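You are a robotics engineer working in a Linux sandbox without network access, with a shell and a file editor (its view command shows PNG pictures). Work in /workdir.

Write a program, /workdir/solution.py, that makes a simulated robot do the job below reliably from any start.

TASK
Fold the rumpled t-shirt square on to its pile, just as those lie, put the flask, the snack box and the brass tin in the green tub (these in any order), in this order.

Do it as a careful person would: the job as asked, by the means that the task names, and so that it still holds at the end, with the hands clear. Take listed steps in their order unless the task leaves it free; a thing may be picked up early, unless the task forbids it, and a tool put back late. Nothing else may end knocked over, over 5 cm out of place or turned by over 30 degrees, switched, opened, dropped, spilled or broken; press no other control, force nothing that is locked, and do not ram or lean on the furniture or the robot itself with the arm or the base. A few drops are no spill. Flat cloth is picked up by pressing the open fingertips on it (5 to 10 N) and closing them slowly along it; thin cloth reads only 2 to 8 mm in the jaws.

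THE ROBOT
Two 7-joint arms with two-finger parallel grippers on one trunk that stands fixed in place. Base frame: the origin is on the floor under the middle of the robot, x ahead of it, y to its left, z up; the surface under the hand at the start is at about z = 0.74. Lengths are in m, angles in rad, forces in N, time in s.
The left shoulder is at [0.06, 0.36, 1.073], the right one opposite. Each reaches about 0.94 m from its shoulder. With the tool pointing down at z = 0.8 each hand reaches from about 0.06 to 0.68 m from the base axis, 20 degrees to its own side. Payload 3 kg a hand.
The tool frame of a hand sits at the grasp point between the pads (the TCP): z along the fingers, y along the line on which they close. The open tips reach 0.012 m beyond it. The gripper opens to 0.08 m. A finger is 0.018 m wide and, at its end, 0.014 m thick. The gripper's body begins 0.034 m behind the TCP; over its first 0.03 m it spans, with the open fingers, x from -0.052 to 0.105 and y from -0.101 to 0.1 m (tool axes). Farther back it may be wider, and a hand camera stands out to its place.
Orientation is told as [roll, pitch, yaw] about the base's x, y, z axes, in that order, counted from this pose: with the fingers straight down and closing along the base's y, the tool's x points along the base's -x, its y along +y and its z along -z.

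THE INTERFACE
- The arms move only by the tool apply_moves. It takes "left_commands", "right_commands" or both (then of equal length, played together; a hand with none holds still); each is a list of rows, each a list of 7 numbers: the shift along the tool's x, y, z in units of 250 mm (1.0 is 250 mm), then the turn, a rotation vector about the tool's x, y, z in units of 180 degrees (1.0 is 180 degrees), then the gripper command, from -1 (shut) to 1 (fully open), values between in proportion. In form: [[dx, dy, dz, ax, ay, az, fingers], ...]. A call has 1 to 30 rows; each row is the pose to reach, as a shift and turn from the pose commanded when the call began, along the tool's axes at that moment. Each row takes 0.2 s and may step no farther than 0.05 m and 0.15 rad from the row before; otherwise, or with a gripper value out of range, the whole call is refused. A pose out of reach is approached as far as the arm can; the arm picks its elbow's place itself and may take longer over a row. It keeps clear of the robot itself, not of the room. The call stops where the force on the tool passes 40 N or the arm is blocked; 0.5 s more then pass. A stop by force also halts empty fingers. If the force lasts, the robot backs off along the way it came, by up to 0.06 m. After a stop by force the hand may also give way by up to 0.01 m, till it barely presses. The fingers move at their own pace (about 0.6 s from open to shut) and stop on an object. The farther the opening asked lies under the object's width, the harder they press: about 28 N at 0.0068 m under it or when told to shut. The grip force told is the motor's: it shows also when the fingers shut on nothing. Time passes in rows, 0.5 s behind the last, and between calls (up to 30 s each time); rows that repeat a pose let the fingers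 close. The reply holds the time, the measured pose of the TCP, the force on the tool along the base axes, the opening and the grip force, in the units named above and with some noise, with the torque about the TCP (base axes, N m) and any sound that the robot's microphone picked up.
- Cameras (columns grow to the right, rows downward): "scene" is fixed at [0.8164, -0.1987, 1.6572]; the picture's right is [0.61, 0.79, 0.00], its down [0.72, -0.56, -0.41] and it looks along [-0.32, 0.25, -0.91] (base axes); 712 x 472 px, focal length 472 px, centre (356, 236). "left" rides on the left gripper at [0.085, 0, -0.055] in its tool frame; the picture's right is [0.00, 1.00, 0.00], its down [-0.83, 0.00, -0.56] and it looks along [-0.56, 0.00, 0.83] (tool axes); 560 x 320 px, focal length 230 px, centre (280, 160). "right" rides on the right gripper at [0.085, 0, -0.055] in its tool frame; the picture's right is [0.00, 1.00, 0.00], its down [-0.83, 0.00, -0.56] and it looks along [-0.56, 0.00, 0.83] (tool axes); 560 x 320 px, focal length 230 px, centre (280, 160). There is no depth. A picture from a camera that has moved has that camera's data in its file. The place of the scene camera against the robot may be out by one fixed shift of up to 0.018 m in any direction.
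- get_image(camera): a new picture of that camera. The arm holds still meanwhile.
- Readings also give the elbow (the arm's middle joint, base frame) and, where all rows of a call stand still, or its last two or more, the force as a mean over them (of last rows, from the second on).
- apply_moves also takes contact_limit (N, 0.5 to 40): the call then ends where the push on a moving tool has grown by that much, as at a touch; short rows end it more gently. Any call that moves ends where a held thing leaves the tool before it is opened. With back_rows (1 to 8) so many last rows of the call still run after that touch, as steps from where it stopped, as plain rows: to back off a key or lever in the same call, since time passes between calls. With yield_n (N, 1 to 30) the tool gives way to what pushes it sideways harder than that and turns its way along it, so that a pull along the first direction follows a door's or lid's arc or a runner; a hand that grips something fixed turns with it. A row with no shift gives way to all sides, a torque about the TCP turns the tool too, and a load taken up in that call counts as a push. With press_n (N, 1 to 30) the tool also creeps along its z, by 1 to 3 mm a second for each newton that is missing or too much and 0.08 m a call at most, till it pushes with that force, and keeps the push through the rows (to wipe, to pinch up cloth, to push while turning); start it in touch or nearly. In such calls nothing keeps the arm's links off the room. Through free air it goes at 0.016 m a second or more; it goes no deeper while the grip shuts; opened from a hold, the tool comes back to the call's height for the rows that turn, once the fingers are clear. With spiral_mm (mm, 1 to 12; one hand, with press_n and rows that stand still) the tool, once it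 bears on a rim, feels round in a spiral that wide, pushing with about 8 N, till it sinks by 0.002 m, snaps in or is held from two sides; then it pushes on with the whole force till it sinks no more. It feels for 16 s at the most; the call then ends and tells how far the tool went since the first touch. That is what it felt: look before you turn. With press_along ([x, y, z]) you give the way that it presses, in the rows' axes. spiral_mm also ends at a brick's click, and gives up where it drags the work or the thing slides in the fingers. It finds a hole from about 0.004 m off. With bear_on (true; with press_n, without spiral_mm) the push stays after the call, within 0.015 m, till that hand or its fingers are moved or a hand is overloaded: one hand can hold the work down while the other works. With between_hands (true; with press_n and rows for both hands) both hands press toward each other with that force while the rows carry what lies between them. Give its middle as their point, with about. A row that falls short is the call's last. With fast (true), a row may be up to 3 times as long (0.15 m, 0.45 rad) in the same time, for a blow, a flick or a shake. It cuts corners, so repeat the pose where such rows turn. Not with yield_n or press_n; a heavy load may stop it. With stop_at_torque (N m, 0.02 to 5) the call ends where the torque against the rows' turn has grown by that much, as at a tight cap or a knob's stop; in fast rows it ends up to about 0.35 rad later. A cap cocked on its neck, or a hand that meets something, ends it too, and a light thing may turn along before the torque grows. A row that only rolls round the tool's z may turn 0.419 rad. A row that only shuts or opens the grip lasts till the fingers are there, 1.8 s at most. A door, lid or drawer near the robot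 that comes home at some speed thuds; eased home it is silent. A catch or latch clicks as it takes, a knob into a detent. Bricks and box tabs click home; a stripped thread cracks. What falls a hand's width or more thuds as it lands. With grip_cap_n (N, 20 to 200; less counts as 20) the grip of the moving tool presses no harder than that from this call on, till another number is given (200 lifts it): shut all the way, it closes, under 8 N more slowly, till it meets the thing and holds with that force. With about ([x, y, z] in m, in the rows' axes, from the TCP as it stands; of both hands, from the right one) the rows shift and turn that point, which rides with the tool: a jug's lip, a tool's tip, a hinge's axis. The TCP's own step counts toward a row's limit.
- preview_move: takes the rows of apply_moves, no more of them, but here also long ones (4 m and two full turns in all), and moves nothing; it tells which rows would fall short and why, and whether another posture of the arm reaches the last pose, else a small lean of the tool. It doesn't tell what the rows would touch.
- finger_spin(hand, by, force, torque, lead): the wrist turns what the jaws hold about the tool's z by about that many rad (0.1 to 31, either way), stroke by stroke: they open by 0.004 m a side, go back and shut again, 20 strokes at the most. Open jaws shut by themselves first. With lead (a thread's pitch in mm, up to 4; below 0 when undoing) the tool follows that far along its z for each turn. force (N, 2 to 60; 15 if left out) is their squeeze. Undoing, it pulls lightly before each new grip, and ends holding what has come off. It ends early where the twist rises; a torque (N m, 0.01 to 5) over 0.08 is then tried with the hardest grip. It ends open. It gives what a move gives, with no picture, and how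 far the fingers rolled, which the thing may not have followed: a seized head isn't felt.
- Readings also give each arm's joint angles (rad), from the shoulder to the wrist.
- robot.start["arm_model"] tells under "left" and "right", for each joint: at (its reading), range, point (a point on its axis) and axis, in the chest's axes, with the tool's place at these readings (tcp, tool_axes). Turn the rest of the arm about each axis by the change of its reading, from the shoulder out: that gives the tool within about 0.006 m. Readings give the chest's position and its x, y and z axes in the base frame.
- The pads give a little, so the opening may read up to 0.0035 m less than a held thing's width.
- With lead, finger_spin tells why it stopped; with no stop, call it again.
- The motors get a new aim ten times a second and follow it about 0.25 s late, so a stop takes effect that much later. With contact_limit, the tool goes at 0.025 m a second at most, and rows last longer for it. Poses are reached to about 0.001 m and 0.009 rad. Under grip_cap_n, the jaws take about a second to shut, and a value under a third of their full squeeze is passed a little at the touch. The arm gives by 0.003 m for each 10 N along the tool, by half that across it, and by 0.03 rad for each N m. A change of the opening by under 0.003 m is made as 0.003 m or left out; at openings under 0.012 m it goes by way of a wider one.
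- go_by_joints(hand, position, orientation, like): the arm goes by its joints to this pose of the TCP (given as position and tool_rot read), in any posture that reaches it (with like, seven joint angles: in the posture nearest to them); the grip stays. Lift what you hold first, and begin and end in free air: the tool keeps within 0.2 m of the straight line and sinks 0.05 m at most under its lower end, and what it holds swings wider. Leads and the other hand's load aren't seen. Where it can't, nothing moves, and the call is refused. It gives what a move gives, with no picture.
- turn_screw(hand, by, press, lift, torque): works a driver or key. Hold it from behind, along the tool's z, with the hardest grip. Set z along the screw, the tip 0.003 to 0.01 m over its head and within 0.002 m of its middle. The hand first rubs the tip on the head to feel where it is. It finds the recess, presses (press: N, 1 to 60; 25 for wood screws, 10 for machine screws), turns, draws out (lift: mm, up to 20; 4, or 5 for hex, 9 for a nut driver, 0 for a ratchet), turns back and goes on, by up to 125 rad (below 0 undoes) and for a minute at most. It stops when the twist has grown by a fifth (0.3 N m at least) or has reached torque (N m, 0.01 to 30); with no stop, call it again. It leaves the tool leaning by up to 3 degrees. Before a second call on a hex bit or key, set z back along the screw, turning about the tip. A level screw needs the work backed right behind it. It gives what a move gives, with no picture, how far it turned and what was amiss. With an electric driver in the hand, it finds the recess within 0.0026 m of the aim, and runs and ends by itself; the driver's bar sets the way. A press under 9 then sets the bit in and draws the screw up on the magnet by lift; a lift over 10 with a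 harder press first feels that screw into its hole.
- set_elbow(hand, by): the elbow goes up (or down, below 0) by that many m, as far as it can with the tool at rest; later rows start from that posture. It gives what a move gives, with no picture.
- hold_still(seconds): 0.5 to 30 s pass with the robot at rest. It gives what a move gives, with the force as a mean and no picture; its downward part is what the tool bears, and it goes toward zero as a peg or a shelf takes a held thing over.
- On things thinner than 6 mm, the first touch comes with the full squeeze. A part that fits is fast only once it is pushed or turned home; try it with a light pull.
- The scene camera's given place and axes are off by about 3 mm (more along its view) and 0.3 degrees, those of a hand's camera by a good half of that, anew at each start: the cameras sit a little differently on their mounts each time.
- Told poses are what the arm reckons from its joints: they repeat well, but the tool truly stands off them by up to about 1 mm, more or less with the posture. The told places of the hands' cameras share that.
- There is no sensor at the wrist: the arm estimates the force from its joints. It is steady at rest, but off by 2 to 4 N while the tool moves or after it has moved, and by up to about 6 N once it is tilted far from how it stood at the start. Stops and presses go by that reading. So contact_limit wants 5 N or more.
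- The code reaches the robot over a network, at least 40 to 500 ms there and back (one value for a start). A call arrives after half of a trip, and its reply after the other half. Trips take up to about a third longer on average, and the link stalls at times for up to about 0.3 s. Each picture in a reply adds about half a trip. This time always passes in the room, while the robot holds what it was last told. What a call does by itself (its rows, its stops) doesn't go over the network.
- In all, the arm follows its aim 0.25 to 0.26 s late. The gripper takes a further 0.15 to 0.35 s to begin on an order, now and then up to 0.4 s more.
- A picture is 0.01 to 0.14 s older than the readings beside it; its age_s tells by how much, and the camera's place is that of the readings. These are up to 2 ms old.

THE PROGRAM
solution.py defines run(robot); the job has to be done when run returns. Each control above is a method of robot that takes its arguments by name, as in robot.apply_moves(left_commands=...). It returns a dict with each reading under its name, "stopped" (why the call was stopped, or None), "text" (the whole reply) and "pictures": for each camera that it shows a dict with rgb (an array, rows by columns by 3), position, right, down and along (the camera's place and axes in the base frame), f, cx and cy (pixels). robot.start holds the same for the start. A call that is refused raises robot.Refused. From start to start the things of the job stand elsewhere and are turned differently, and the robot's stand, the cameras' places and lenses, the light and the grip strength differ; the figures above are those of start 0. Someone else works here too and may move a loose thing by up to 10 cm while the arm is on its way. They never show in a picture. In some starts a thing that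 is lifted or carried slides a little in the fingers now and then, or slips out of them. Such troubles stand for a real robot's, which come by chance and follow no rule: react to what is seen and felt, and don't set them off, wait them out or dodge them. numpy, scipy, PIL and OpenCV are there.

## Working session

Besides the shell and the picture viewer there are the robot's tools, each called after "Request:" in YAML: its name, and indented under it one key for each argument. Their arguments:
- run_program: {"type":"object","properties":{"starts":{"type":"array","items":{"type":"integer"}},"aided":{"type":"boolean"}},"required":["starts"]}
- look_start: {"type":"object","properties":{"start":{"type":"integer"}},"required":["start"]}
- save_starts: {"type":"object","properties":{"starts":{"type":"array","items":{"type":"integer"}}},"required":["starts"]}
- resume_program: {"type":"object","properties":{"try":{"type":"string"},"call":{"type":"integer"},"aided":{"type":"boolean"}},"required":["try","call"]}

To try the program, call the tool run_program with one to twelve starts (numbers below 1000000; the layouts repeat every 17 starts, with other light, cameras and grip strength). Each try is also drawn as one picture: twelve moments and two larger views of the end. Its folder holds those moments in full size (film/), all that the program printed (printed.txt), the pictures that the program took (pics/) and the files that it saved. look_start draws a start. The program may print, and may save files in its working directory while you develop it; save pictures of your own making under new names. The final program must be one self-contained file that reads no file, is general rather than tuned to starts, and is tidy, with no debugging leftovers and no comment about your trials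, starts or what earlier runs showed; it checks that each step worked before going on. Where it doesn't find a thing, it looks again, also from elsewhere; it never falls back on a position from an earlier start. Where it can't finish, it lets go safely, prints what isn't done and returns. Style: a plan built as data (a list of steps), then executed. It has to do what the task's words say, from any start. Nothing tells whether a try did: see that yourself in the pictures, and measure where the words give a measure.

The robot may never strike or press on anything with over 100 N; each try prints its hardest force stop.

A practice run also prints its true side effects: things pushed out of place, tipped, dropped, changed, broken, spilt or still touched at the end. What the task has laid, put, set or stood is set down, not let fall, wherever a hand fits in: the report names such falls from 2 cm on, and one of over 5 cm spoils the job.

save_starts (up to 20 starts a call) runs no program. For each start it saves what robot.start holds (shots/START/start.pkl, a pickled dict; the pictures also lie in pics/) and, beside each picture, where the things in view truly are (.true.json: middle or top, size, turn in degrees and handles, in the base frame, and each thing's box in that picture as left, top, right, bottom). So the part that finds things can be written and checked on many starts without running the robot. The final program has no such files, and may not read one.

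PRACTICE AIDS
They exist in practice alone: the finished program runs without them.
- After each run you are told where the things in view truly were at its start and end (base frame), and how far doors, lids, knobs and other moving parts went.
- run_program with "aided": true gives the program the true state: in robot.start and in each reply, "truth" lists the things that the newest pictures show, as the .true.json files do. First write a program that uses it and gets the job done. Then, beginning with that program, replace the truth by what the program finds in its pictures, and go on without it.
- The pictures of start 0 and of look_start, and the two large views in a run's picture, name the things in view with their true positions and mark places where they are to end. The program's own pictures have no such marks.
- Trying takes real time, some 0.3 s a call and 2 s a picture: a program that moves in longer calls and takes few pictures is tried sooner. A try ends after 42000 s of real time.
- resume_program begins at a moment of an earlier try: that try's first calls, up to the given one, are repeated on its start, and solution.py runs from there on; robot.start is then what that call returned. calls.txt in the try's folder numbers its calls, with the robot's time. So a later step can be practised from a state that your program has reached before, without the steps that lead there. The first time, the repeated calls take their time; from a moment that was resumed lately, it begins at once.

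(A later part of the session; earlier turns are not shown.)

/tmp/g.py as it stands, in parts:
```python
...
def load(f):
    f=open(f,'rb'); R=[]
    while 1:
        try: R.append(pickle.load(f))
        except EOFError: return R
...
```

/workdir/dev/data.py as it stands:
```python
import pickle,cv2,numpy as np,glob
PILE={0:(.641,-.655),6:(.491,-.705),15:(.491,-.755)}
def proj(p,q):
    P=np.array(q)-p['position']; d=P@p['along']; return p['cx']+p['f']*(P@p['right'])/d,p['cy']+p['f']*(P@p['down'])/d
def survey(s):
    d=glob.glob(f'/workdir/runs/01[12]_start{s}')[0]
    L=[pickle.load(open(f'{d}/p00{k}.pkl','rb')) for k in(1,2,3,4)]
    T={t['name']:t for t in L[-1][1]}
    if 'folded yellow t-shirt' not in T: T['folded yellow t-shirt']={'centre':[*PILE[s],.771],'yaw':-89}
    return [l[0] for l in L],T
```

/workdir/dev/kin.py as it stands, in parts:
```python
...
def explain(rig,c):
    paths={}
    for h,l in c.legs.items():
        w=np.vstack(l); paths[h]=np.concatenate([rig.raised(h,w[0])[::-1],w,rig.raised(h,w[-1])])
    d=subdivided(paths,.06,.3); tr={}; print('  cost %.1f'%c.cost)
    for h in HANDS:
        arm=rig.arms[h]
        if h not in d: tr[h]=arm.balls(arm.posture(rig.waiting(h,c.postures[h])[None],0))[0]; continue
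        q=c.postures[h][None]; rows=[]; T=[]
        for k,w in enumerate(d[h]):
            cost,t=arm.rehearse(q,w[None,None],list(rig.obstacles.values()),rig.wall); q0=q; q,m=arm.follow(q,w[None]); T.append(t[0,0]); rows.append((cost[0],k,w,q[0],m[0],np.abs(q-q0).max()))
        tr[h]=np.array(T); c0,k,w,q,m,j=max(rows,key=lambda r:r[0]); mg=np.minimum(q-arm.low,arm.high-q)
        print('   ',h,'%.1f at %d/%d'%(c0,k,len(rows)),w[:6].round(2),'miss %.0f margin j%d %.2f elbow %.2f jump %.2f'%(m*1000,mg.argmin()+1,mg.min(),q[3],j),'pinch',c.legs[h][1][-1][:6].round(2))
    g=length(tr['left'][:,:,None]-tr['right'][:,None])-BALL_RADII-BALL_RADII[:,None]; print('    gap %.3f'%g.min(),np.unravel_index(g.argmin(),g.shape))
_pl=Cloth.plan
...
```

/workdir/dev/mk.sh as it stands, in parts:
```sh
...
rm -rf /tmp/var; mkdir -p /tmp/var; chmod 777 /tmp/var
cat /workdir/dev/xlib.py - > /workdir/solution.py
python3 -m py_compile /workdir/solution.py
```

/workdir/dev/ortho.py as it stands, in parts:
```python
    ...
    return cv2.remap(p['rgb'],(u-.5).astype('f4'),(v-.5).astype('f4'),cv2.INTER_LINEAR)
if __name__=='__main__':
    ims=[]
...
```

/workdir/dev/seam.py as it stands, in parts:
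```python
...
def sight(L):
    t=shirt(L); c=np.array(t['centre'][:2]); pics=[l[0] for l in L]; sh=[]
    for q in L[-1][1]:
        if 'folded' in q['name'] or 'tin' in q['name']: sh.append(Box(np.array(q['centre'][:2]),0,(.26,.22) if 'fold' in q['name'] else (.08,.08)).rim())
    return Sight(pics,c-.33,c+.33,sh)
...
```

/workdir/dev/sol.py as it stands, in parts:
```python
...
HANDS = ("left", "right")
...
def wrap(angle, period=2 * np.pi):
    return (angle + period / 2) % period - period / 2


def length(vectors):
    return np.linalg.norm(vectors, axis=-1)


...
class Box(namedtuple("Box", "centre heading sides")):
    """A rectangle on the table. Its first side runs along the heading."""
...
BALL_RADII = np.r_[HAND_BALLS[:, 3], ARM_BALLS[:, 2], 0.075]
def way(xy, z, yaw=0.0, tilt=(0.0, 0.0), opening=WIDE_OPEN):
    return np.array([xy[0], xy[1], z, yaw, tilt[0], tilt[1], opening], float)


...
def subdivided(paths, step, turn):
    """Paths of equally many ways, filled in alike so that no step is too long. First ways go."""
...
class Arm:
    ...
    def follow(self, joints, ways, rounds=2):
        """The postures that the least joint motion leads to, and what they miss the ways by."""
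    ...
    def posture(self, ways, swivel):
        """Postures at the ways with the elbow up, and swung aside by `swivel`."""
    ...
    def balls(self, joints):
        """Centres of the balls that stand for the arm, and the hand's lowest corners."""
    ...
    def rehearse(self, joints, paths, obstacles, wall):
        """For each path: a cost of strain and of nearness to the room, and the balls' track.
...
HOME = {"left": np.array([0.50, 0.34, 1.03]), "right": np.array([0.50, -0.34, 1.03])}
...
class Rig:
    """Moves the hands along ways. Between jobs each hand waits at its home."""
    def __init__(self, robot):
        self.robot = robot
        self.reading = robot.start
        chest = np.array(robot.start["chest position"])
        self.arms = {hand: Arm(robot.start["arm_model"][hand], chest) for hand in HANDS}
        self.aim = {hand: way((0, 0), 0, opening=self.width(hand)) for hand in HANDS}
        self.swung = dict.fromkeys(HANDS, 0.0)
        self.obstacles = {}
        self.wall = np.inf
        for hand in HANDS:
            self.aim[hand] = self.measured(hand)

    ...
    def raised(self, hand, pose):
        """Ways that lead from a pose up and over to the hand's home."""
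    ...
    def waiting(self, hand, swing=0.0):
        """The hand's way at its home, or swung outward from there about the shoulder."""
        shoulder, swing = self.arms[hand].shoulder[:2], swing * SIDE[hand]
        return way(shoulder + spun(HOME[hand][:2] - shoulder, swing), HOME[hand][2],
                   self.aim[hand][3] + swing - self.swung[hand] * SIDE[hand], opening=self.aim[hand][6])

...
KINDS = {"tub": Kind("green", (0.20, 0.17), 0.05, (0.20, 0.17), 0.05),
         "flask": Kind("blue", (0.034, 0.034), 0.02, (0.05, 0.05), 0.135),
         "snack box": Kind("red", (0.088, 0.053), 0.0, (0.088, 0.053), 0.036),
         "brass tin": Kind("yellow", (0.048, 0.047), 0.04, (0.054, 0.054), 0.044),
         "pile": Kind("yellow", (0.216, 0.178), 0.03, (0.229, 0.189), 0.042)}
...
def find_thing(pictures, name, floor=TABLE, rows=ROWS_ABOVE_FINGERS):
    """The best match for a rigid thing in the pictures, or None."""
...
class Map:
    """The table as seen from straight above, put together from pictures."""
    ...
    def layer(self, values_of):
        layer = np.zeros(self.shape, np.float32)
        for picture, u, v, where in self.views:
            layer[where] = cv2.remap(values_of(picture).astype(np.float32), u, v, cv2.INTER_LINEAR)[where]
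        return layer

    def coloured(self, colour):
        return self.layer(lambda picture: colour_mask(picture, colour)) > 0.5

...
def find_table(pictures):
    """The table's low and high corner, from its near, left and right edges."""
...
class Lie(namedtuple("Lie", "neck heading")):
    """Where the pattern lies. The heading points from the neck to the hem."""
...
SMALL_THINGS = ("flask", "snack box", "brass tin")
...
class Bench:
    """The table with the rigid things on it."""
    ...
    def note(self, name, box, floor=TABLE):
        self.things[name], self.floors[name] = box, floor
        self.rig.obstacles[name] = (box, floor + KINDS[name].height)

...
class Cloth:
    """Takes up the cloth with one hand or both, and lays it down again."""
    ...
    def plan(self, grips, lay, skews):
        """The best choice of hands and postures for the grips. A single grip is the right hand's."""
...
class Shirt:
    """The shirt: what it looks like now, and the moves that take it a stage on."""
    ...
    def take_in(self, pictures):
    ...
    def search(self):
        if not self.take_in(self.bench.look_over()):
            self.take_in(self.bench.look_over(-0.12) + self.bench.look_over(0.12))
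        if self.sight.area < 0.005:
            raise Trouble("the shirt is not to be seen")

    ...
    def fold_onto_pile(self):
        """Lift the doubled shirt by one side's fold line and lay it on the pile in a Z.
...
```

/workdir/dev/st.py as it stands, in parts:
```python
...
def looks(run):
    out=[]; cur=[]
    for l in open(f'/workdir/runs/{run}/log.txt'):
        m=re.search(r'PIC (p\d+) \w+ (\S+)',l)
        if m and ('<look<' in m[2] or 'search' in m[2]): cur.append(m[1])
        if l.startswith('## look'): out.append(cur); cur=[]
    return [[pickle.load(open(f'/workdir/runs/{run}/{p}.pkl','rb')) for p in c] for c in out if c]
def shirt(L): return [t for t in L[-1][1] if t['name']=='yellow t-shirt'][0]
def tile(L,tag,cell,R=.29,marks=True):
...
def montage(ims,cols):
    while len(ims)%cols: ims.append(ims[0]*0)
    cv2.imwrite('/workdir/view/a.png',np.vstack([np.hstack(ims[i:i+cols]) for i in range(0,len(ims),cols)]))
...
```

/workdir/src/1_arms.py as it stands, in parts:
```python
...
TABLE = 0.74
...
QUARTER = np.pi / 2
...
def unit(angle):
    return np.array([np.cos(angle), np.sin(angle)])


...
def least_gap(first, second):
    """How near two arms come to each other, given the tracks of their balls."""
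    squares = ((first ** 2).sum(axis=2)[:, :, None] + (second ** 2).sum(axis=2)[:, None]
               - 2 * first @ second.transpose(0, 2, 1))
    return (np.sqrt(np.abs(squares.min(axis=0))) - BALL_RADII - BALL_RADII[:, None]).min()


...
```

```bash
cd /workdir; cat > dev/rp.py <<'EOF'
"""rebuild the program's state from a run's log, up to the first line that matches"""
import re,pickle,sys,numpy as np
sys.path.insert(0,'/workdir/dev')
import sol
from sol import *
def explain(rig,c,ignore=()):
    paths={}
    for h,l in c.legs.items():
        w=np.vstack(l); paths[h]=np.concatenate([rig.raised(h,w[0])[::-1],w,rig.raised(h,w[-1])])
    d=subdivided(paths,.06,.3); tr={}; print('  cost %.1f'%c.cost)
    for h in HANDS:
        arm=rig.arms[h]
        if h not in d: tr[h]=arm.balls(arm.posture(rig.waiting(h,c.postures[h])[None],0))[0]; continue
        q=c.postures[h][None]; rows=[]; T=[]
        for k,w in enumerate(d[h]):
            ob=[v for n,v in rig.obstacles.items() if n not in ignore]
            cost,t=arm.rehearse(q,w[None,None],ob,rig.wall); free=arm.rehearse(q,w[None,None],[],9)[0]; q0=q; q,m=arm.follow(q,w[None]); T.append(t[0,0]); rows.append((cost[0],k,w,q[0],m[0],np.abs(q-q0).max(),cost[0]-free[0]))
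        tr[h]=np.array(T); c0,k,w,q,m,j,o=max(rows,key=lambda r:r[0]); mg=np.minimum(q-arm.low,arm.high-q)
        print('   ',h,'%.1f at %d/%d'%(c0,k,len(rows)),w.round(2),'miss %.0f margin j%d %.2f elbow %.2f jump %.2f obst %.1f'%(m*1000,mg.argmin()+1,mg.min(),q[3],j,o),'pinch',c.legs[h][1][-1][:6].round(2))
    g=length(tr['left'][:,:,None]-tr['right'][:,None])-BALL_RADII-BALL_RADII[:,None]; k=np.unravel_index(g.argmin(),g.shape); print('    gap %.3f'%g.min(),[int(v) for v in k],[d[h][k[0]].round(2).tolist() for h in d])
class Fake:
    class Refused(Exception): pass
    def __init__(s,start): s.start=start
def pic(run,n): return pickle.load(open(f'/workdir/runs/{run}/p{int(n):03d}.pkl','rb'))[0]
def truth(run,n): return {t['name']:t for t in pickle.load(open(f'/workdir/runs/{run}/p{int(n):03d}.pkl','rb'))[1]}
def readings(run):
    out=[]
    with open(f'/workdir/runs/{run}/readings.pk','rb') as f:
        while 1:
            try: out.append(pickle.load(f))
            except EOFError: return out
def state(run,until,nth=0):
    n=int(run.split('start')[1]); st=pickle.load(open(f'/workdir/shots/{n%17}/start.pkl','rb'))
    st['chest position']=readings(run)[0]['chest position']
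    rig=Rig(Fake(st)); bench=Bench(rig); sh=Shirt(rig,bench)
    for h in HANDS: rig.aim[h]=way(HOME[h][:2],HOME[h][2])
    P=[pic(run,k) for k in range(1,9)]; bench.low,bench.high=find_table(P); rig.wall=bench.high[0]+.02; bench.overview=P
    for name in KINDS:
        b=find_thing(P,name)
        if b is not None: bench.note(name,b); bench.homes[name]=b
    bench.homes['pile']=bench.homes['pile']._replace(heading=wrap(bench.homes['pile'].heading,np.pi))
    cur=[]; looks=[]; collar=None
    for l in open(f'/workdir/runs/{run}/log.txt'):
        if re.search(until,l):
            if nth==0: break
            nth-=1
        m=re.search(r"# see \('([a-z ]+)', (\[.*\]), np.float64\((.*)\)\)",l)
        if m: bench.note(m[1],Box(np.array(eval(m[2])),float(m[3]),KINDS[m[1]].sides))
        m=re.search(r'PIC p(\d+) \w+ (\S+)',l)
        if m and ('<look<' in m[2] or 'search' in m[2]): cur.append(int(m[1]))
        if l.startswith('## look'): looks=cur; cur=[]
        m=re.search(r'# collar \S+ (\[.*\])',l)
        if m: collar=np.array(eval(m[1]))
    if looks: sh.take_in([pic(run,k) for k in looks])
    sh.look=lambda:None; sh.face_up=lambda lie,z=0:lie._replace(neck=collar)
    return rig,bench,sh
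EOF
cat > dev/r_fold.py <<'EOF'
from rp import *
for s in sys.argv[1:]:
    run='024_start'+s; log=open(f'/workdir/runs/{run}/log.txt').read()
    rig,bench,sh=state(run,'## STEP check_fold|## TROUBLE the shirt was not')
    print('==',s,'near %.3f'%bench.low[0],'chest',np.round(rig.robot.start['chest position'],3),{k:b.centre.round(2).tolist() for k,b in bench.things.items()},bench.things['pile'].heading)
    def best(cands,sk=(0.,)):
        for c,g,l in cands:
            ch=sh.cloth.plan(g,l,sk)
            if ch.legs: print(' fwd %.2f'%l.forward); explain(rig,ch)
        return None,None
    sh.cloth.best=best
    try: sh.fold_onto_pile()
    except Trouble as e: pass
EOF
cat src/[0-9]*.py > dev/sol.py; cd dev; time python3 r_fold.py 136 137 140 142 152 144 138 2>&1 | cut -c1-250
```

```text
== 136 near 0.450 chest [0.    0.    1.073] {'tub': [0.89, -0.41], 'flask': [0.51, -0.94], 'snack box': [0.51, -0.78], 'brass tin': [0.66, 0.34], 'pile': [0.56, -0.11]} -0.1
 fwd 1.47
  cost 8.5
    left 0.5 at 13/59 [ 0.66  0.2   0.76 -1.64 -0.   -0.    0.06] miss 0 margin j2 0.87 elbow 1.84 jump 0.01 obst 0.5 pinch [ 0.66  0.2   0.76 -1.64 -0.   -0.  ]
    right 2.9 at 20/59 [ 0.65  0.05  1.11 -1.64  0.04  0.55  0.  ] miss 0 margin j7 0.16 elbow 1.61 jump 0.10 obst 0.0 pinch [ 0.65  0.05  0.76 -1.64  0.04  0.55]
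    gap 0.039 [13, 8, 7] [[0.66, 0.2, 0.76, -1.64, -0.0, -0.0, 0.06], [0.65, 0.05, 0.76, -1.64, 0.04, 0.55, 0.06]]
 fwd -1.67
  cost 18.2
    left 1.0 at 50/65 [ 0.45 -0.19  0.83 -0.1   0.49  0.35  0.02] miss 0 margin j2 0.22 elbow 1.58 jump 0.08 obst 0.0 pinch [ 0.5   0.21  0.76 -1.64 -0.02 -0.3 ]
    right 8.0 at 11/65 [ 0.49  0.06  0.77 -1.64  0.04  0.55  0.06] miss 0 margin j7 0.16 elbow 2.20 jump 0.03 obst 5.0 pinch [ 0.49  0.06  0.76 -1.64  0.04  0.55]
    gap 0.034 [33, 9, 14] [[0.44, -0.22, 1.15, -0.1, 0.45, -0.04, 0.0], [0.6, -0.23, 1.15, -0.1, -0.45, 0.04, 0.0]]
== 137 near 0.405 chest [ 0.    -0.     1.073] {'tub': [0.9, -0.37], 'flask': [0.48, 0.39], 'snack box': [0.64, 0.39], 'brass tin': [0.81, 0.39], 'pile': [0.56, -0.12]} 0.03
 fwd 1.60
  cost 11.1
    left 1.5 at 39/60 [ 0.47 -0.34  0.86  0.03  0.49  0.06  0.  ] miss 0 margin j2 0.21 elbow 1.00 jump 0.18 obst 0.0 pinch [ 0.61  0.22  0.76 -1.57  0.   -0.3 ]
    right 6.4 at 14/60 [0.61 0.06 0.76 1.57 0.   0.   0.06] miss 0 margin j2 0.67 elbow 1.53 jump 0.01 obst 6.4 pinch [0.61 0.06 0.76 1.57 0.   0.  ]
    gap 0.048 [38, 10, 14] [[0.47, -0.3, 0.87, 0.03, 0.45, 0.13, 0.0], [0.62, -0.29, 0.87, 3.17, -0.45, 0.11, 0.0]]
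 fwd -1.54
  cost 59.3
    left 2.3 at 50/65 [ 0.47 -0.22  0.83  0.03  0.44  0.41  0.02] miss 0 margin j2 0.18 elbow 1.32 jump 0.10 obst 0.0 pinch [ 0.44  0.21  0.76 -1.57  0.   -0.3 ]
    right 10.4 at 56/65 [ 0.52 -0.32  0.98  0.03 -0.09  0.08  0.02] miss 6 margin j4 0.64 elbow 2.40 jump 0.48 obst 0.0 pinch [ 0.44  0.06  0.76 -1.57 -0.    0.55]
    gap -0.008 [33, 9, 14] [[0.47, -0.24, 1.15, 0.03, 0.45, 0.01, 0.0], [0.62, -0.24, 1.15, 0.03, -0.45, -0.01, 0.0]]
== 140 near 0.450 chest [-0.    -0.     1.073] {'tub': [0.72, 0.41], 'flask': [0.51, 0.42], 'snack box': [0.51, -0.83], 'brass tin': [0.82, -0.36], 'pile': [0.56, -0.11]} -0.1
 fwd 1.47
  cost 16.5
    left 7.4 at 14/59 [ 0.64  0.21  0.76 -1.5   0.   -0.    0.06] miss 0 margin j2 0.92 elbow 1.93 jump 0.01 obst 7.4 pinch [ 0.64  0.21  0.76 -1.5   0.   -0.  ]
    right 0.0 at 0/59 [ 0.52 -0.29  1.02 -1.5  -0.    0.07  0.06] miss 0 margin j7 0.51 elbow 2.42 jump 0.09 obst 0.0 pinch [ 0.66  0.06  0.76 -1.5  -0.04  0.55]
    gap 0.033 [14, 8, 7] [[0.64, 0.21, 0.76, -1.5, 0.0, -0.0, 0.06], [0.66, 0.06, 0.76, -1.5, -0.04, 0.55, 0.06]]
 fwd -1.67
  cost 46.2
    left 1.4 at 50/65 [ 0.44 -0.19  0.83 -0.1   0.49  0.35  0.02] miss 0 margin j2 0.21 elbow 1.60 jump 0.08 obst 0.0 pinch [ 0.48  0.21  0.76 -1.5   0.02 -0.3 ]
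    right 0.0 at 0/65 [ 0.5  -0.28  1.02  1.64  0.   -0.02  0.06] miss 0 margin j4 0.56 elbow 2.47 jump 0.13 obst 0.0 pinch [ 0.49  0.06  0.76  1.64  0.01 -0.15]
    gap -0.003 [33, 10, 14] [[0.44, -0.22, 1.15, -0.1, 0.45, -0.04, 0.0], [0.6, -0.23, 1.15, 3.04, -0.45, 0.04, 0.0]]
== 142 near 0.305 chest [-0.     0.     1.073] {'tub': [0.83, -0.43], 'flask': [0.77, -0.65], 'snack box': [0.37, -0.98], 'brass tin': [0.5, -0.98], 'pile': [0.53, -0.13]} 0.1
 fwd 1.67
  cost 12.9
    left 2.6 at 43/64 [ 0.45 -0.35  0.86  0.1   0.49  0.06  0.  ] miss 0 margin j2 0.17 elbow 0.98 jump 0.14 obst 0.0 pinch [ 0.61  0.21  0.76 -1.55  0.01 -0.3 ]
    right 6.2 at 14/64 [ 0.61  0.07  0.76  1.59 -0.    0.    0.06] miss 0 margin j2 0.65 elbow 1.48 jump 0.01 obst 6.2 pinch [ 0.61  0.07  0.76  1.59 -0.    0.  ]
    gap 0.043 [42, 10, 14] [[0.44, -0.31, 0.87, 0.1, 0.44, 0.16, 0.0], [0.6, -0.3, 0.87, 3.24, -0.46, 0.07, 0.0]]
 fwd -1.47
  cost 69.1
    left 2.4 at 43/65 [ 0.41  0.03  0.9   0.1   0.45 -0.01  0.  ] miss 2 margin j4 0.38 elbow 2.65 jump 0.30 obst 0.0 pinch [ 0.45  0.21  0.76 -1.55  0.   -0.  ]
    right 9.0 at 56/65 [ 0.51 -0.34  0.98  0.1  -0.1   0.07  0.02] miss 5 margin j4 0.60 elbow 2.44 jump 0.54 obst 0.0 pinch [ 0.45  0.06  0.76 -1.55 -0.01  0.55]
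    gap -0.020 [33, 9, 14] [[0.44, -0.26, 1.15, 0.1, 0.45, 0.04, 0.0], [0.59, -0.24, 1.15, 0.1, -0.45, -0.04, 0.0]]
== 152 near 0.355 chest [0.    0.    1.073] {'tub': [0.88, -0.46], 'flask': [0.46, 0.43], 'snack box': [0.66, 0.42], 'brass tin': [0.83, 0.43], 'pile': [0.57, -0.13]} 0.1
 fwd 1.67
  cost 18.2
    left 2.2 at 39/60 [ 0.48 -0.35  0.86  0.1   0.55 -0.02  0.  ] miss 0 margin j2 0.18 elbow 1.02 jump 0.25 obst 0.0 pinch [ 0.61  0.21  0.76 -1.54  0.01 -0.3 ]
    right 0.2 at 50/60 [ 0.59 -0.06  0.91  3.24 -0.3  -0.34  0.02] miss 1 margin j2 0.74 elbow 1.48 jump 0.41 obst 0.0 pinch [ 0.61  0.07  0.76  1.6   0.   -0.15]
    gap 0.027 [38, 10, 14] [[0.48, -0.31, 0.87, 0.1, 0.44, 0.16, 0.0], [0.64, -0.29, 0.87, 3.24, -0.46, 0.07, 0.0]]
 fwd -1.47
  cost 73.5
    left 2.3 at 50/65 [ 0.48 -0.23  0.83  0.1   0.41  0.44  0.02] miss 0 margin j2 0.18 elbow 1.17 jump 0.13 obst 0.0 pinch [ 0.45  0.21  0.76 -1.54  0.01 -0.3 ]
    right 3.1 at 56/65 [ 0.52 -0.32  0.98  0.1  -0.1   0.07  0.02] miss 3 margin j4 0.66 elbow 2.38 jump 0.41 obst 0.0 pinch [ 0.45  0.05  0.76 -1.54 -0.02  0.55]
    gap -0.026 [33, 9, 14] [[0.48, -0.25, 1.15, 0.1, 0.45, 0.04, 0.0], [0.63, -0.24, 1.15, 0.1, -0.45, -0.04, 0.0]]
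== 144 near 0.205 chest [ 0.    -0.     1.073] {'tub': [0.74, -0.44], 'flask': [0.71, -0.69], 'snack box': [0.26, -0.89], 'brass tin': [0.64, -0.84], 'pile': [0.42, -0.13]} 0.08
 fwd 1.65
  cost 57.3
    left 7.9 at 16/59 [ 0.45  0.18  0.9  -1.57 -0.   -0.3   0.  ] miss 5 margin j4 0.39 elbow 2.65 jump 0.38 obst 0.0 pinch [ 0.45  0.18  0.76 -1.57  0.   -0.3 ]
    right 7.7 at 36/59 [ 0.33 -0.26  0.91  0.08 -0.06  0.04  0.  ] miss 0 margin j4 0.02 elbow 3.02 jump 0.16 obst 0.0 pinch [0.45 0.03 0.76 1.57 0.   0.  ]
    gap 0.000 [40, 17, 10] [[0.48, -0.25, 0.93, -3.06, -0.39, -0.12, 0.0], [0.33, -0.26, 0.93, 0.08, -0.11, -0.18, 0.0]]
 fwd -1.49
  cost 40.0
    left 0.0 at 0/65 [ 0.52  0.32  1.02 -1.57 -0.    0.02  0.06] miss 0 margin j4 0.61 elbow 2.43 jump 0.10 obst 0.0 pinch [ 0.61  0.17  0.76 -1.57 -0.    0.15]
    right 7.0 at 52/65 [ 0.32 -0.24  0.88  0.08 -0.13  0.19  0.02] miss 0 margin j4 0.04 elbow 3.00 jump 0.15 obst 0.0 pinch [0.61 0.02 0.76 1.57 0.   0.15]
    gap 0.009 [34, 17, 10] [[0.48, -0.24, 1.14, -3.06, -0.28, -0.28, 0.0], [0.32, -0.25, 1.14, 0.08, -0.11, -0.19, 0.0]]
== 138 near 0.250 chest [-0.     0.     1.073] {'tub': [0.79, -0.44], 'flask': [0.76, -0.7], 'snack box': [0.44, -0.94], 'brass tin': [0.31, -0.94], 'pile': [0.46, -0.13]} 0.1
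 fwd 1.67
  cost 4.5
    left 0.6 at 44/64 [ 0.38 -0.3   0.9   0.1   0.3   0.07  0.  ] miss 1 margin j2 0.33 elbow 1.37 jump 0.37 obst 0.0 pinch [ 0.61  0.21  0.76 -1.55  0.   -0.  ]
    right 0.0 at 0/64 [ 0.51 -0.29  1.02  1.59 -0.    0.02  0.06] miss 0 margin j4 0.61 elbow 2.42 jump 0.11 obst 0.0 pinch [ 0.62  0.06  0.76  1.59 -0.    0.15]
    gap 0.041 [43, 10, 14] [[0.38, -0.35, 0.86, 0.1, 0.3, 0.11, 0.0], [0.54, -0.33, 0.86, 3.24, -0.46, 0.07, 0.0]]
 fwd -1.47
  cost 82.3
    left 3.9 at 57/65 [ 0.42 -0.01  1.01  0.1  -0.    0.    0.02] miss 3 margin j4 0.76 elbow 2.28 jump 0.35 obst 0.0 pinch [ 0.45  0.21  0.76 -1.55 -0.01  0.3 ]
    right 4.8 at 20/65 [ 0.45  0.06  1.11 -1.55 -0.01  0.55  0.  ] miss 0 margin j7 0.10 elbow 2.22 jump 0.16 obst 0.0 pinch [ 0.45  0.06  0.76 -1.55 -0.01  0.55]
    gap -0.033 [33, 10, 15] [[0.37, -0.25, 1.15, 0.1, 0.45, 0.04, 0.0], [0.52, -0.24, 1.15, 0.1, -0.15, -0.01, 0.0]]
real	0m29.950s
user	0m28.971s
sys	0m0.475s
```

```bash
cd /workdir; cat > dev/r_land.py <<'EOF'
from rp import *
import kin
Cloth.plan=kin._pl
rig,bench,sh=state('024_start136','## STEP check_fold')
for n in SMALL_THINGS+('tub',): del rig.obstacles[n]
class S:
    def fit(s,b): return s.lie,1
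    def foothold(s,t,*a): return t-(.008*unit(s.lie.heading) if (t-s.lie.neck)@unit(s.lie.heading)>.1 else 0)
sh.sight=S(); sh.face_up=lambda l:l; rig.wall=.95
def gap(c):
    paths={}
    for h,l in c.legs.items():
        w=np.vstack(l); paths[h]=np.concatenate([rig.raised(h,w[0])[::-1],w,rig.raised(h,w[-1])])
    d=subdivided(paths,.06,.3)
    return least_gap(*[rig.arms[h].rehearse(c.postures[h][None],d[h][None],[],9)[1][0] for h in HANDS])
def test(px,py,h,sx,sy=None,verb=0):
    bench.note('pile',Box(np.array([px,py]),h,KINDS['pile'].sides)); sh.sight.lie=Lie(np.array([sx,py+.14 if sy is None else sy]),QUARTER); out=[]
    def best(cands,sk=(0.,)):
        for c,g,l in cands[:1]:
            ch=sh.cloth.plan(g,l,sk); out.append('%4.1f/%2.0f'%(ch.cost,1000*gap(ch)))
            if verb: explain(rig,ch)
        return None,None
    sh.cloth.best=best
    try: sh.fold_onto_pile()
    except Trouble as e: pass
    return out[0]
if __name__=='__main__':
  for py in map(float,sys.argv[1:]):
    for h in(-.3,-.12,.1):
        print('py',py,'h %5.2f'%h,*[test(px,py,h,.55) for px in(.44,.48,.52,.56)],flush=True)
EOF
cd dev; export OMP_NUM_THREADS=1 OPENBLAS_NUM_THREADS=1; time (python3 r_land.py -.13 -.08 > /tmp/a.txt & python3 r_land.py -.03 .02 > /tmp/b.txt; wait); cat /tmp/a.txt /tmp/b.txt; python3 - <<'EOF'
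import pickle,json,glob
for n in range(17):
    f=glob.glob(f'/workdir/shots/{n}/**/*scene*.true.json',recursive=True)[0]; T=json.load(open(f)); T=T if isinstance(T,list) else T.get('things',T)
    print(n,[(round(t['centre'][0],2),round(t['centre'][1],2),t.get('yaw')) for t in T if 'folded' in t['name']][:1],end=' ')
EOF
```

```text
py -0.13 h -0.30  2.2/63  2.0/63  2.0/63  2.1/61
py -0.13 h -0.12  1.9/63  1.9/62  1.9/63  4.4/62
py -0.13 h  0.10  4.3/44  4.5/38  8.7/36 14.7/30
py -0.08 h -0.30  1.8/62  1.8/60  2.0/62  2.1/58
py -0.08 h -0.12  2.1/64  1.9/62  1.9/62  4.7/53
py -0.08 h  0.10  3.9/52  3.8/42 11.0/33 10.3/33
py -0.03 h -0.30  2.0/54  2.0/60  2.3/54  2.5/53
py -0.03 h -0.12  2.1/53  2.2/54  2.2/54  5.9/44
py -0.03 h  0.10  9.4/36  3.4/48 11.0/39 11.5/48
py 0.02 h -0.30  6.5/45  5.9/44  7.7/63 12.1/35
py 0.02 h -0.12 27.3/21 14.1/32 28.0/26 42.2/10
py 0.02 h  0.10 56.8/-10 34.8/ 7 74.4/-28 64.6/-17
0 [] 1 [(0.64, -0.6, -89.0)] 2 [(0.49, -0.66, -89.0)] 3 [(0.54, -0.6, -89.0)] 4 [(0.69, -0.56, -89.0)] 5 [(0.49, -0.56, -89.0)] 6 [] 7 [(0.44, -0.7, -89.0)] 8 [(0.44, -0.6, -89.0)] 9 [(0.49, -0.76, -89.0)] 10 [] 11 [(0.59, -0.7, -89.0)] 12 [(0.49, -0.7, -89.0)] 13 [(0.49, -0.6, -89.0)] 14 [] 15 [] 16 [(0.59, -0.56, -89.0)] 
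real	0m27.937s
user	0m50.990s
sys	0m0.335s
```

```bash
cd /workdir/runs; for s in 136 140 152 148; do echo "=== $s"; awk '/## STEP (fetch_pile|put_pile_back)/{f=1;print;next} /## STEP/{f=0} f' 024_start$s/log.txt | grep -E "slide_pile<|# see|STEP|TROUBLE|choice" | grep -v "choice.*0.43\|go_home\|enter<\|swing" | cut -c1-150 | head -34; done
```

```text
=== 136
## STEP fetch_pile
  # see ('pile', [0.686, -0.655], np.float64(0.02))
  choice 2.2 {'right': [-1.55, -0.0, 0.02]}
204 t=476.9/4897 slide_pile<fetch_pile 2 |r 0.715 -0.780 0.762 F1 -0 0.5 w80.0 g0
205 t=478.8/4907 slide_pile<fetch_pile 7 |r 0.705 -0.736 0.761 F1 -2 -0.7 w80.0 g0
206 t=484.7/4946 slide_pile<fetch_pile 26 |r 0.635 -0.434 0.761 F1 -1 0.0 w80.0 g0
207 t=485.9/4950 slide_pile<fetch_pile 3 |r 0.640 -0.458 0.832 F1 -0 -0.8 w80.0 g0
  # see ('pile', [0.668, -0.325], np.float64(0.1))
  choice 6.3 {'right': [-1.51, -0.0, 0.02]}
219 t=504.3/5007 slide_pile<fetch_pile 2 |r 0.718 -0.444 0.761 F0 0 1.1 w80.0 g0
220 t=506.2/5018 slide_pile<fetch_pile 7 |r 0.700 -0.402 0.761 F0 -1 -0.1 w80.0 g0
221 t=510.2/5044 slide_pile<fetch_pile 17 |r 0.623 -0.217 0.761 F1 -0 -0.5 w80.0 g0
222 t=511.4/5047 slide_pile<fetch_pile 3 |r 0.632 -0.239 0.833 F2 -0 -0.6 w80.0 g0
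  # see ('pile', [0.642, -0.11], np.float64(0.07))
  choice 3.1 {'right': [0.04, -0.02, -0.0]}
234 t=533.8/5106 slide_pile<fetch_pile 2 |r 0.784 -0.072 0.761 F1 0 0.3 w80.0 g0
235 t=535.8/5113 slide_pile<fetch_pile 7 |r 0.741 -0.083 0.762 F2 0 -1.3 w80.0 g0
236 t=537.5/5122 slide_pile<fetch_pile 5 |r 0.683 -0.099 0.762 F1 -1 -0.3 w80.0 g0
237 t=538.7/5125 slide_pile<fetch_pile 3 |r 0.708 -0.093 0.832 F2 -0 -1.0 w80.0 g0
  # see ('pile', [0.556, -0.112], np.float64(-0.1))
## STEP put_pile_back
  choice 4.0 {'right': [1.53, -0.01, -0.25]}
273 t=637.0/7761 slide_pile<put_pile_back 2 |r 0.530 0.016 0.762 F1 -1 1.6 w80.0 g0
274 t=639.0/7837 slide_pile<put_pile_back 7 |r 0.539 -0.028 0.762 F1 0 -0.4 w80.0 g0
275 t=644.7/8154 slide_pile<put_pile_back 26 |r 0.602 -0.332 0.765 F-1 3 5.4 w79.6 g0
276 t=645.9/8212 slide_pile<put_pile_back 3 |r 0.597 -0.307 0.834 F0 0 -1.0 w80.0 g0
  # see ('pile', [0.574, -0.426], np.float64(-0.04))
  choice 1.8 {'right': [-1.58, -0.0, -0.02]}
288 t=668.2/8398 slide_pile<put_pile_back 2 |r 0.542 -0.302 0.762 F-0 -0 -0.4 w80.0 g0
289 t=670.2/8566 slide_pile<put_pile_back 7 |r 0.553 -0.346 0.761 F-0 2 -1.1 w80.0 g0
290 t=674.7/8841 slide_pile<put_pile_back 20 |r 0.611 -0.569 0.761 F0 3 0.1 w80.0 g0
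291 t=675.9/8893 slide_pile<put_pile_back 3 |r 0.605 -0.544 0.832 F1 -0 -0.9 w80.0 g0
  # see ('pile', [0.631, -0.665], np.float64(-0.05))
  choice 17.2 {'right': [-0.02, 0.25, -0.0]}
=== 140
## STEP fetch_pile
  # see ('pile', [0.69, -0.556], np.float64(0.03))
  choice 0.0 {'right': [-1.54, -0.01, 0.25]}
229 t=537.3/4618 slide_pile<fetch_pile 2 |r 0.726 -0.682 0.763 F0 -3 0.1 w79.9 g0
230 t=539.3/4628 slide_pile<fetch_pile 7 |r 0.714 -0.639 0.763 F-1 -2 1.6 w79.9 g0
231 t=545.0/4663 slide_pile<fetch_pile 26 |r 0.626 -0.341 0.763 F1 -4 -0.4 w79.9 g0
232 t=546.2/4667 slide_pile<fetch_pile 3 |r 0.633 -0.365 0.834 F1 -3 -1.3 w79.9 g0
  # see ('pile', [0.655, -0.233], np.float64(0.1))
  choice 1.0 {'right': [-1.51, -0.01, 0.12]}
244 t=564.4/4719 slide_pile<fetch_pile 2 |r 0.704 -0.352 0.762 F1 -0 -1.0 w79.9 g0
245 t=566.4/4729 slide_pile<fetch_pile 7 |r 0.687 -0.311 0.762 F2 -4 0.5 w79.9 g0
246 t=569.0/4743 slide_pile<fetch_pile 10 |r 0.645 -0.210 0.763 F-1 -3 2.1 w79.9 g0
247 t=570.2/4747 slide_pile<fetch_pile 3 |r 0.654 -0.232 0.834 F1 -2 2.1 w79.9 g0
  # see ('pile', [0.638, -0.105], np.float64(0.09))
  choice 2.9 {'right': [0.06, -0.02, -0.0]}
259 t=593.0/4800 slide_pile<fetch_pile 2 |r 0.778 -0.057 0.761 F1 -2 -0.7 w79.9 g0
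260 t=594.9/4811 slide_pile<fetch_pile 7 |r 0.735 -0.071 0.761 F2 -2 1.9 w79.9 g0
261 t=596.5/4821 slide_pile<fetch_pile 5 |r 0.681 -0.090 0.761 F0 -2 0.7 w79.9 g0
262 t=598.4/4827 slide_pile<fetch_pile 3 |r 0.705 -0.081 0.831 F1 -3 1.0 w79.9 g0
  # see ('pile', [0.555, -0.11], np.float64(-0.1))
## STEP put_pile_back
  choice 0.0 {'right': [1.54, -0.01, -0.25]}
299 t=667.9/5089 slide_pile<put_pile_back 2 |r 0.529 0.017 0.764 F-0 -2 0.9 w79.6 g0
300 t=669.9/5118 slide_pile<put_pile_back 7 |r 0.539 -0.027 0.763 F1 -2 2.1 w79.6 g0
301 t=675.7/5150 slide_pile<put_pile_back 26 |r 0.602 -0.329 0.766 F0 0 5.8 w79.6 g0
302 t=676.9/5154 slide_pile<put_pile_back 3 |r 0.596 -0.306 0.834 F3 -4 0.2 w79.6 g0
  # see ('pile', [0.592, -0.43], np.float64(0.0))
  choice 0.0 {'right': [1.58, 0.0, -0.25]}
310 t=689.5/5189 slide_pile<put_pile_back 2 |r 0.554 -0.306 0.763 F0 -4 1.0 w79.6 g0
311 t=691.5/5196 slide_pile<put_pile_back 7 |r 0.568 -0.348 0.763 F2 -2 1.7 w79.6 g0
312 t=694.3/5211 slide_pile<put_pile_back 11 |r 0.605 -0.472 0.763 F-1 -2 1.7 w79.6 g0
313 t=695.5/5215 slide_pile<put_pile_back 3 |r 0.598 -0.448 0.834 F0 -3 -0.8 w79.6 g0
  # see ('pile', [0.607, -0.574], np.float64(0.0))
  choice 0.0 {'right': [0.01, 0.25, 0.0]}
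=== 152
## STEP fetch_pile
  # see ('pile', [0.589, -0.558], np.float64(0.03))
  choice 0.0 {'right': [-1.54, -0.01, 0.25]}
193 t=446.8/3895 slide_pile<fetch_pile 2 |r 0.596 -0.688 0.763 F0 1 0.4 w79.5 g0
194 t=449.0/3904 slide_pile<fetch_pile 7 |r 0.594 -0.643 0.763 F-0 1 0.7 w79.5 g0
195 t=455.0/3939 slide_pile<fetch_pile 26 |r 0.576 -0.334 0.763 F-0 0 2.2 w79.5 g0
196 t=456.5/3946 slide_pile<fetch_pile 3 |r 0.577 -0.359 0.834 F-1 1 0.5 w79.5 g0
  # see ('pile', [0.574, -0.227], np.float64(0.1))
  choice 0.0 {'right': [-1.51, -0.02, 0.25]}
204 t=471.0/3987 slide_pile<fetch_pile 2 |r 0.586 -0.357 0.763 F0 1 -0.4 w79.5 g0
205 t=473.1/3996 slide_pile<fetch_pile 7 |r 0.582 -0.312 0.763 F-1 1 -0.5 w79.5 g0
206 t=475.3/4011 slide_pile<fetch_pile 7 |r 0.575 -0.235 0.763 F0 1 -1.0 w79.5 g0
207 t=476.6/4015 slide_pile<fetch_pile 3 |r 0.577 -0.260 0.834 F-1 0 1.1 w79.5 g0
  # see ('pile', [0.567, -0.128], np.float64(0.1))
## STEP put_pile_back
  choice 0.0 {'right': [1.63, 0.02, -0.25]}
253 t=567.0/4372 slide_pile<put_pile_back 2 |r 0.560 0.002 0.763 F0 1 -0.1 w80.0 g0
254 t=569.2/4430 slide_pile<put_pile_back 7 |r 0.563 -0.043 0.763 F1 0 0.5 w80.0 g0
255 t=575.1/4465 slide_pile<put_pile_back 26 |r 0.578 -0.352 0.765 F-1 4 6.7 w79.8 g0
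256 t=576.5/4470 slide_pile<put_pile_back 3 |r 0.577 -0.328 0.834 F-0 1 0.2 w80.0 g0
  # see ('pile', [0.578, -0.453], np.float64(0.0))
  choice 0.0 {'right': [1.58, 0.0, -0.25]}
264 t=590.7/4507 slide_pile<put_pile_back 2 |r 0.565 -0.323 0.763 F0 -0 -0.2 w80.0 g0
265 t=592.8/4514 slide_pile<put_pile_back 7 |r 0.570 -0.368 0.763 F0 -1 0.7 w80.0 g0
266 t=595.2/4527 slide_pile<put_pile_back 8 |r 0.578 -0.453 0.763 F0 1 -0.6 w80.0 g0
267 t=597.3/4534 slide_pile<put_pile_back 3 |r 0.576 -0.428 0.834 F1 0 1.2 w80.0 g0
  # see ('pile', [0.58, -0.555], np.float64(-0.01))
## STEP put_pile_back
=== 148
## STEP fetch_pile
  # see ('pile', [0.489, -0.707], np.float64(0.03))
  choice 0.0 {'right': [-1.54, -0.01, 0.25]}
215 t=510.2/4555 slide_pile<fetch_pile 2 |r 0.489 -0.838 0.763 F-1 -3 2.2 w79.9 g0
216 t=512.4/4565 slide_pile<fetch_pile 7 |r 0.489 -0.792 0.763 F1 -4 0.4 w79.9 g0
217 t=518.3/4605 slide_pile<fetch_pile 26 |r 0.489 -0.482 0.763 F-1 -4 1.4 w79.9 g0
218 t=519.7/4609 slide_pile<fetch_pile 3 |r 0.489 -0.507 0.834 F0 -3 -1.3 w79.9 g0
  # see ('pile', [0.474, -0.373], np.float64(0.1))
  choice 0.0 {'right': [-1.5, -0.02, 0.25]}
226 t=534.0/4652 slide_pile<fetch_pile 2 |r 0.465 -0.503 0.763 F-1 -2 3.5 w79.9 g0
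227 t=536.1/4662 slide_pile<fetch_pile 7 |r 0.469 -0.458 0.763 F1 -5 -0.5 w79.9 g0
228 t=540.7/4691 slide_pile<fetch_pile 19 |r 0.483 -0.235 0.763 F-0 -5 0.2 w79.9 g0
229 t=542.0/4695 slide_pile<fetch_pile 3 |r 0.481 -0.260 0.833 F-0 -2 0.6 w79.9 g0
  # see ('pile', [0.462, -0.128], np.float64(0.11))
## STEP put_pile_back
  choice 1.4 {'left': [-1.5, 0.03, -0.4]}
273 t=666.1/7525 slide_pile<put_pile_back 2 |l 0.456 0.004 0.764 F0 1 0.3 w79.9 g0
274 t=668.2/7594 slide_pile<put_pile_back 7 |l 0.458 -0.040 0.764 F-0 2 1.2 w79.9 g0
275 t=669.9/7665 slide_pile<put_pile_back 26 |l 0.461 -0.080 0.766 F0 1 0.6 w79.9 g0 !! ['stopped in row 5 (left hand): the force on the tool passed i
276 t=672.0/7701 slide_pile<put_pile_back 3 |l 0.460 -0.057 0.838 F-1 0 -0.8 w79.9 g0
  # see ('pile', [0.454, -0.184], np.float64(0.02))
  choice 4.0 {'right': [1.6, 0.01, -0.25]}
297 t=713.1/7828 slide_pile<put_pile_back 2 |r 0.445 -0.054 0.762 F2 -2 0.5 w79.9 g0
298 t=715.2/7882 slide_pile<put_pile_back 7 |r 0.447 -0.098 0.763 F-1 -1 -0.6 w79.9 g0
299 t=721.2/8179 slide_pile<put_pile_back 26 |r 0.469 -0.408 0.762 F-1 0 0.3 w79.9 g0
300 t=722.5/8221 slide_pile<put_pile_back 3 |r 0.467 -0.383 0.834 F-0 -1 -1.7 w79.9 g0
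  # see ('pile', [0.464, -0.514], np.float64(0.0))
  choice 1.8 {'right': [-1.55, 0.0, -0.02]}
308 t=740.9/8346 slide_pile<put_pile_back 2 |r 0.448 -0.387 0.761 F0 -2 1.4 w79.9 g0
309 t=743.0/8536 slide_pile<put_pile_back 7 |r 0.454 -0.431 0.761 F0 -1 1.4 w79.9 g0
310 t=746.8/8795 slide_pile<put_pile_back 15 |r 0.476 -0.604 0.761 F0 -1 0.6 w79.9 g0
311 t=748.1/8831 slide_pile<put_pile_back 3 |r 0.473 -0.579 0.832 F-2 -2 -0.6 w79.9 g0
  # see ('pile', [0.488, -0.71], np.float64(-0.02))
```

```bash
cd /workdir; cat > dev/fv.py <<'EOF'
"""fv.py RUN... : ortho views of the fold at check_fold and at the last look at the pile"""
from rp import *
from st import montage
ims=[]
for run in sys.argv[1:]:
    L=open(f'/workdir/runs/{run}/log.txt').read().split('\n'); got=[]; last=None; cf=None
    for l in L:
        m=re.search(r'PIC p(\d+) \w+ (\S+)',l)
        if m: last=int(m[1])
        if m and 'check_fold' in m[2]: cf=last
        if "# see ('pile'" in l: sp=last
    for n in(cf,sp):
        if n is None: continue
        P,T=pickle.load(open(f'/workdir/runs/{run}/p{n:03d}.pkl','rb')); t=[t for t in T if t['name']=='yellow t-shirt']
        b=find_thing([P],'pile',TABLE+.02); c=b.centre if b else np.array(t[0]['centre'][:2])
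        m=Map([P],c-.16,c+.16,.0011,TABLE+.06); im=np.stack([m.layer(lambda p:p['rgb'][...,k]) for k in(2,1,0)],-1)
        y=m.coloured('yellow'); im=np.ascontiguousarray(np.clip(im*205/np.percentile(im[y][:,2],90),0,255).astype(np.uint8)[::-1,::-1])[:288,:288].copy()
        cv2.putText(im,run.replace('_start','s')+' p%d'%n,(2,11),0,.4,(255,255,255)); ims.append(im)
        if t: t=t[0]; print(run,n,{k:t[k] for k in t if k in('centre','size','yaw','top_z','neck')},[ (q['centre'],q['yaw']) for q in T if 'folded' in q['name']])
montage(ims,min(len(ims),int(__import__('os').environ.get('C',4))))
EOF
cd dev; python3 fv.py 024_start136 024_start138 024_start148 024_start149 024_start151 | cut -c1-330; grep "## T " ../runs/024_start148/log.txt | head -1 | cut -c1-900
```

```text
024_start136 43 {'centre': [0.539, -0.107, 0.795], 'top_z': 0.823, 'neck': [0.658, -0.122, 0.798]} [([0.566, -0.124, 0.75], -97.0)]
024_start136 46 {'centre': [0.621, -0.667, 0.794], 'top_z': 0.822, 'neck': [0.74, -0.676, 0.797]} [([0.648, -0.671, 0.75], -92.0)]
024_start138 66 {'centre': [0.451, -0.127, 0.796], 'top_z': 0.82, 'neck': [0.56, -0.112, 0.783]} [([0.465, -0.129, 0.75], -86.0)]
024_start138 73 {'centre': [0.472, -0.678, 0.795], 'top_z': 0.819, 'neck': [0.582, -0.678, 0.784]} [([0.484, -0.659, 0.75], -91.0)]
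024_start148 45 {'centre': [0.451, -0.132, 0.795], 'top_z': 0.824, 'neck': [0.567, -0.12, 0.795]} [([0.465, -0.129, 0.75], -87.0)]
024_start148 52 {'centre': [0.482, -0.711, 0.795], 'top_z': 0.825, 'neck': [0.598, -0.711, 0.795]} [([0.497, -0.706, 0.75], -91.0)]
024_start149 49 {'centre': [0.458, -0.125, 0.794], 'top_z': 0.822, 'neck': [0.571, -0.112, 0.784]} [([0.474, -0.13, 0.75], -87.0)]
024_start149 56 {'centre': [0.476, -0.604, 0.794], 'top_z': 0.821, 'neck': [0.59, -0.603, 0.784]} [([0.491, -0.607, 0.75], -91.0)]
024_start151 42 {'centre': [0.455, -0.131, 0.796], 'top_z': 0.819, 'neck': [0.566, -0.123, 0.79]} [([0.472, -0.131, 0.75], -87.0)]
024_start151 49 {'centre': [0.479, -0.757, 0.796], 'top_z': 0.818, 'neck': [0.591, -0.76, 0.79]} [([0.496, -0.755, 0.75], -92.0)]
## T {'name': 'yellow t-shirt', 'centre': [0.451, -0.132, 0.795], 'corners': [[0.563, -0.206, 0.788], [0.562, -0.042, 0.799], [0.343, -0.062, 0.81], [0.354, -0.231, 0.806]], 'top_z': 0.824, 'own_corners': [[0.556, -0.108, 0.783], [0.535, -0.137, 0.783], [0.45, -0.098, 0.782], [0.47, -0.155, 0.797]], 'lies_open': 0.28, 'neck': [0.567, -0.12, 0.795]} Box(centre=array([ 0.46239872, -0.12830111]), heading=np.float64(0.11344640137963147), sides=(0.229, 0.189))
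```

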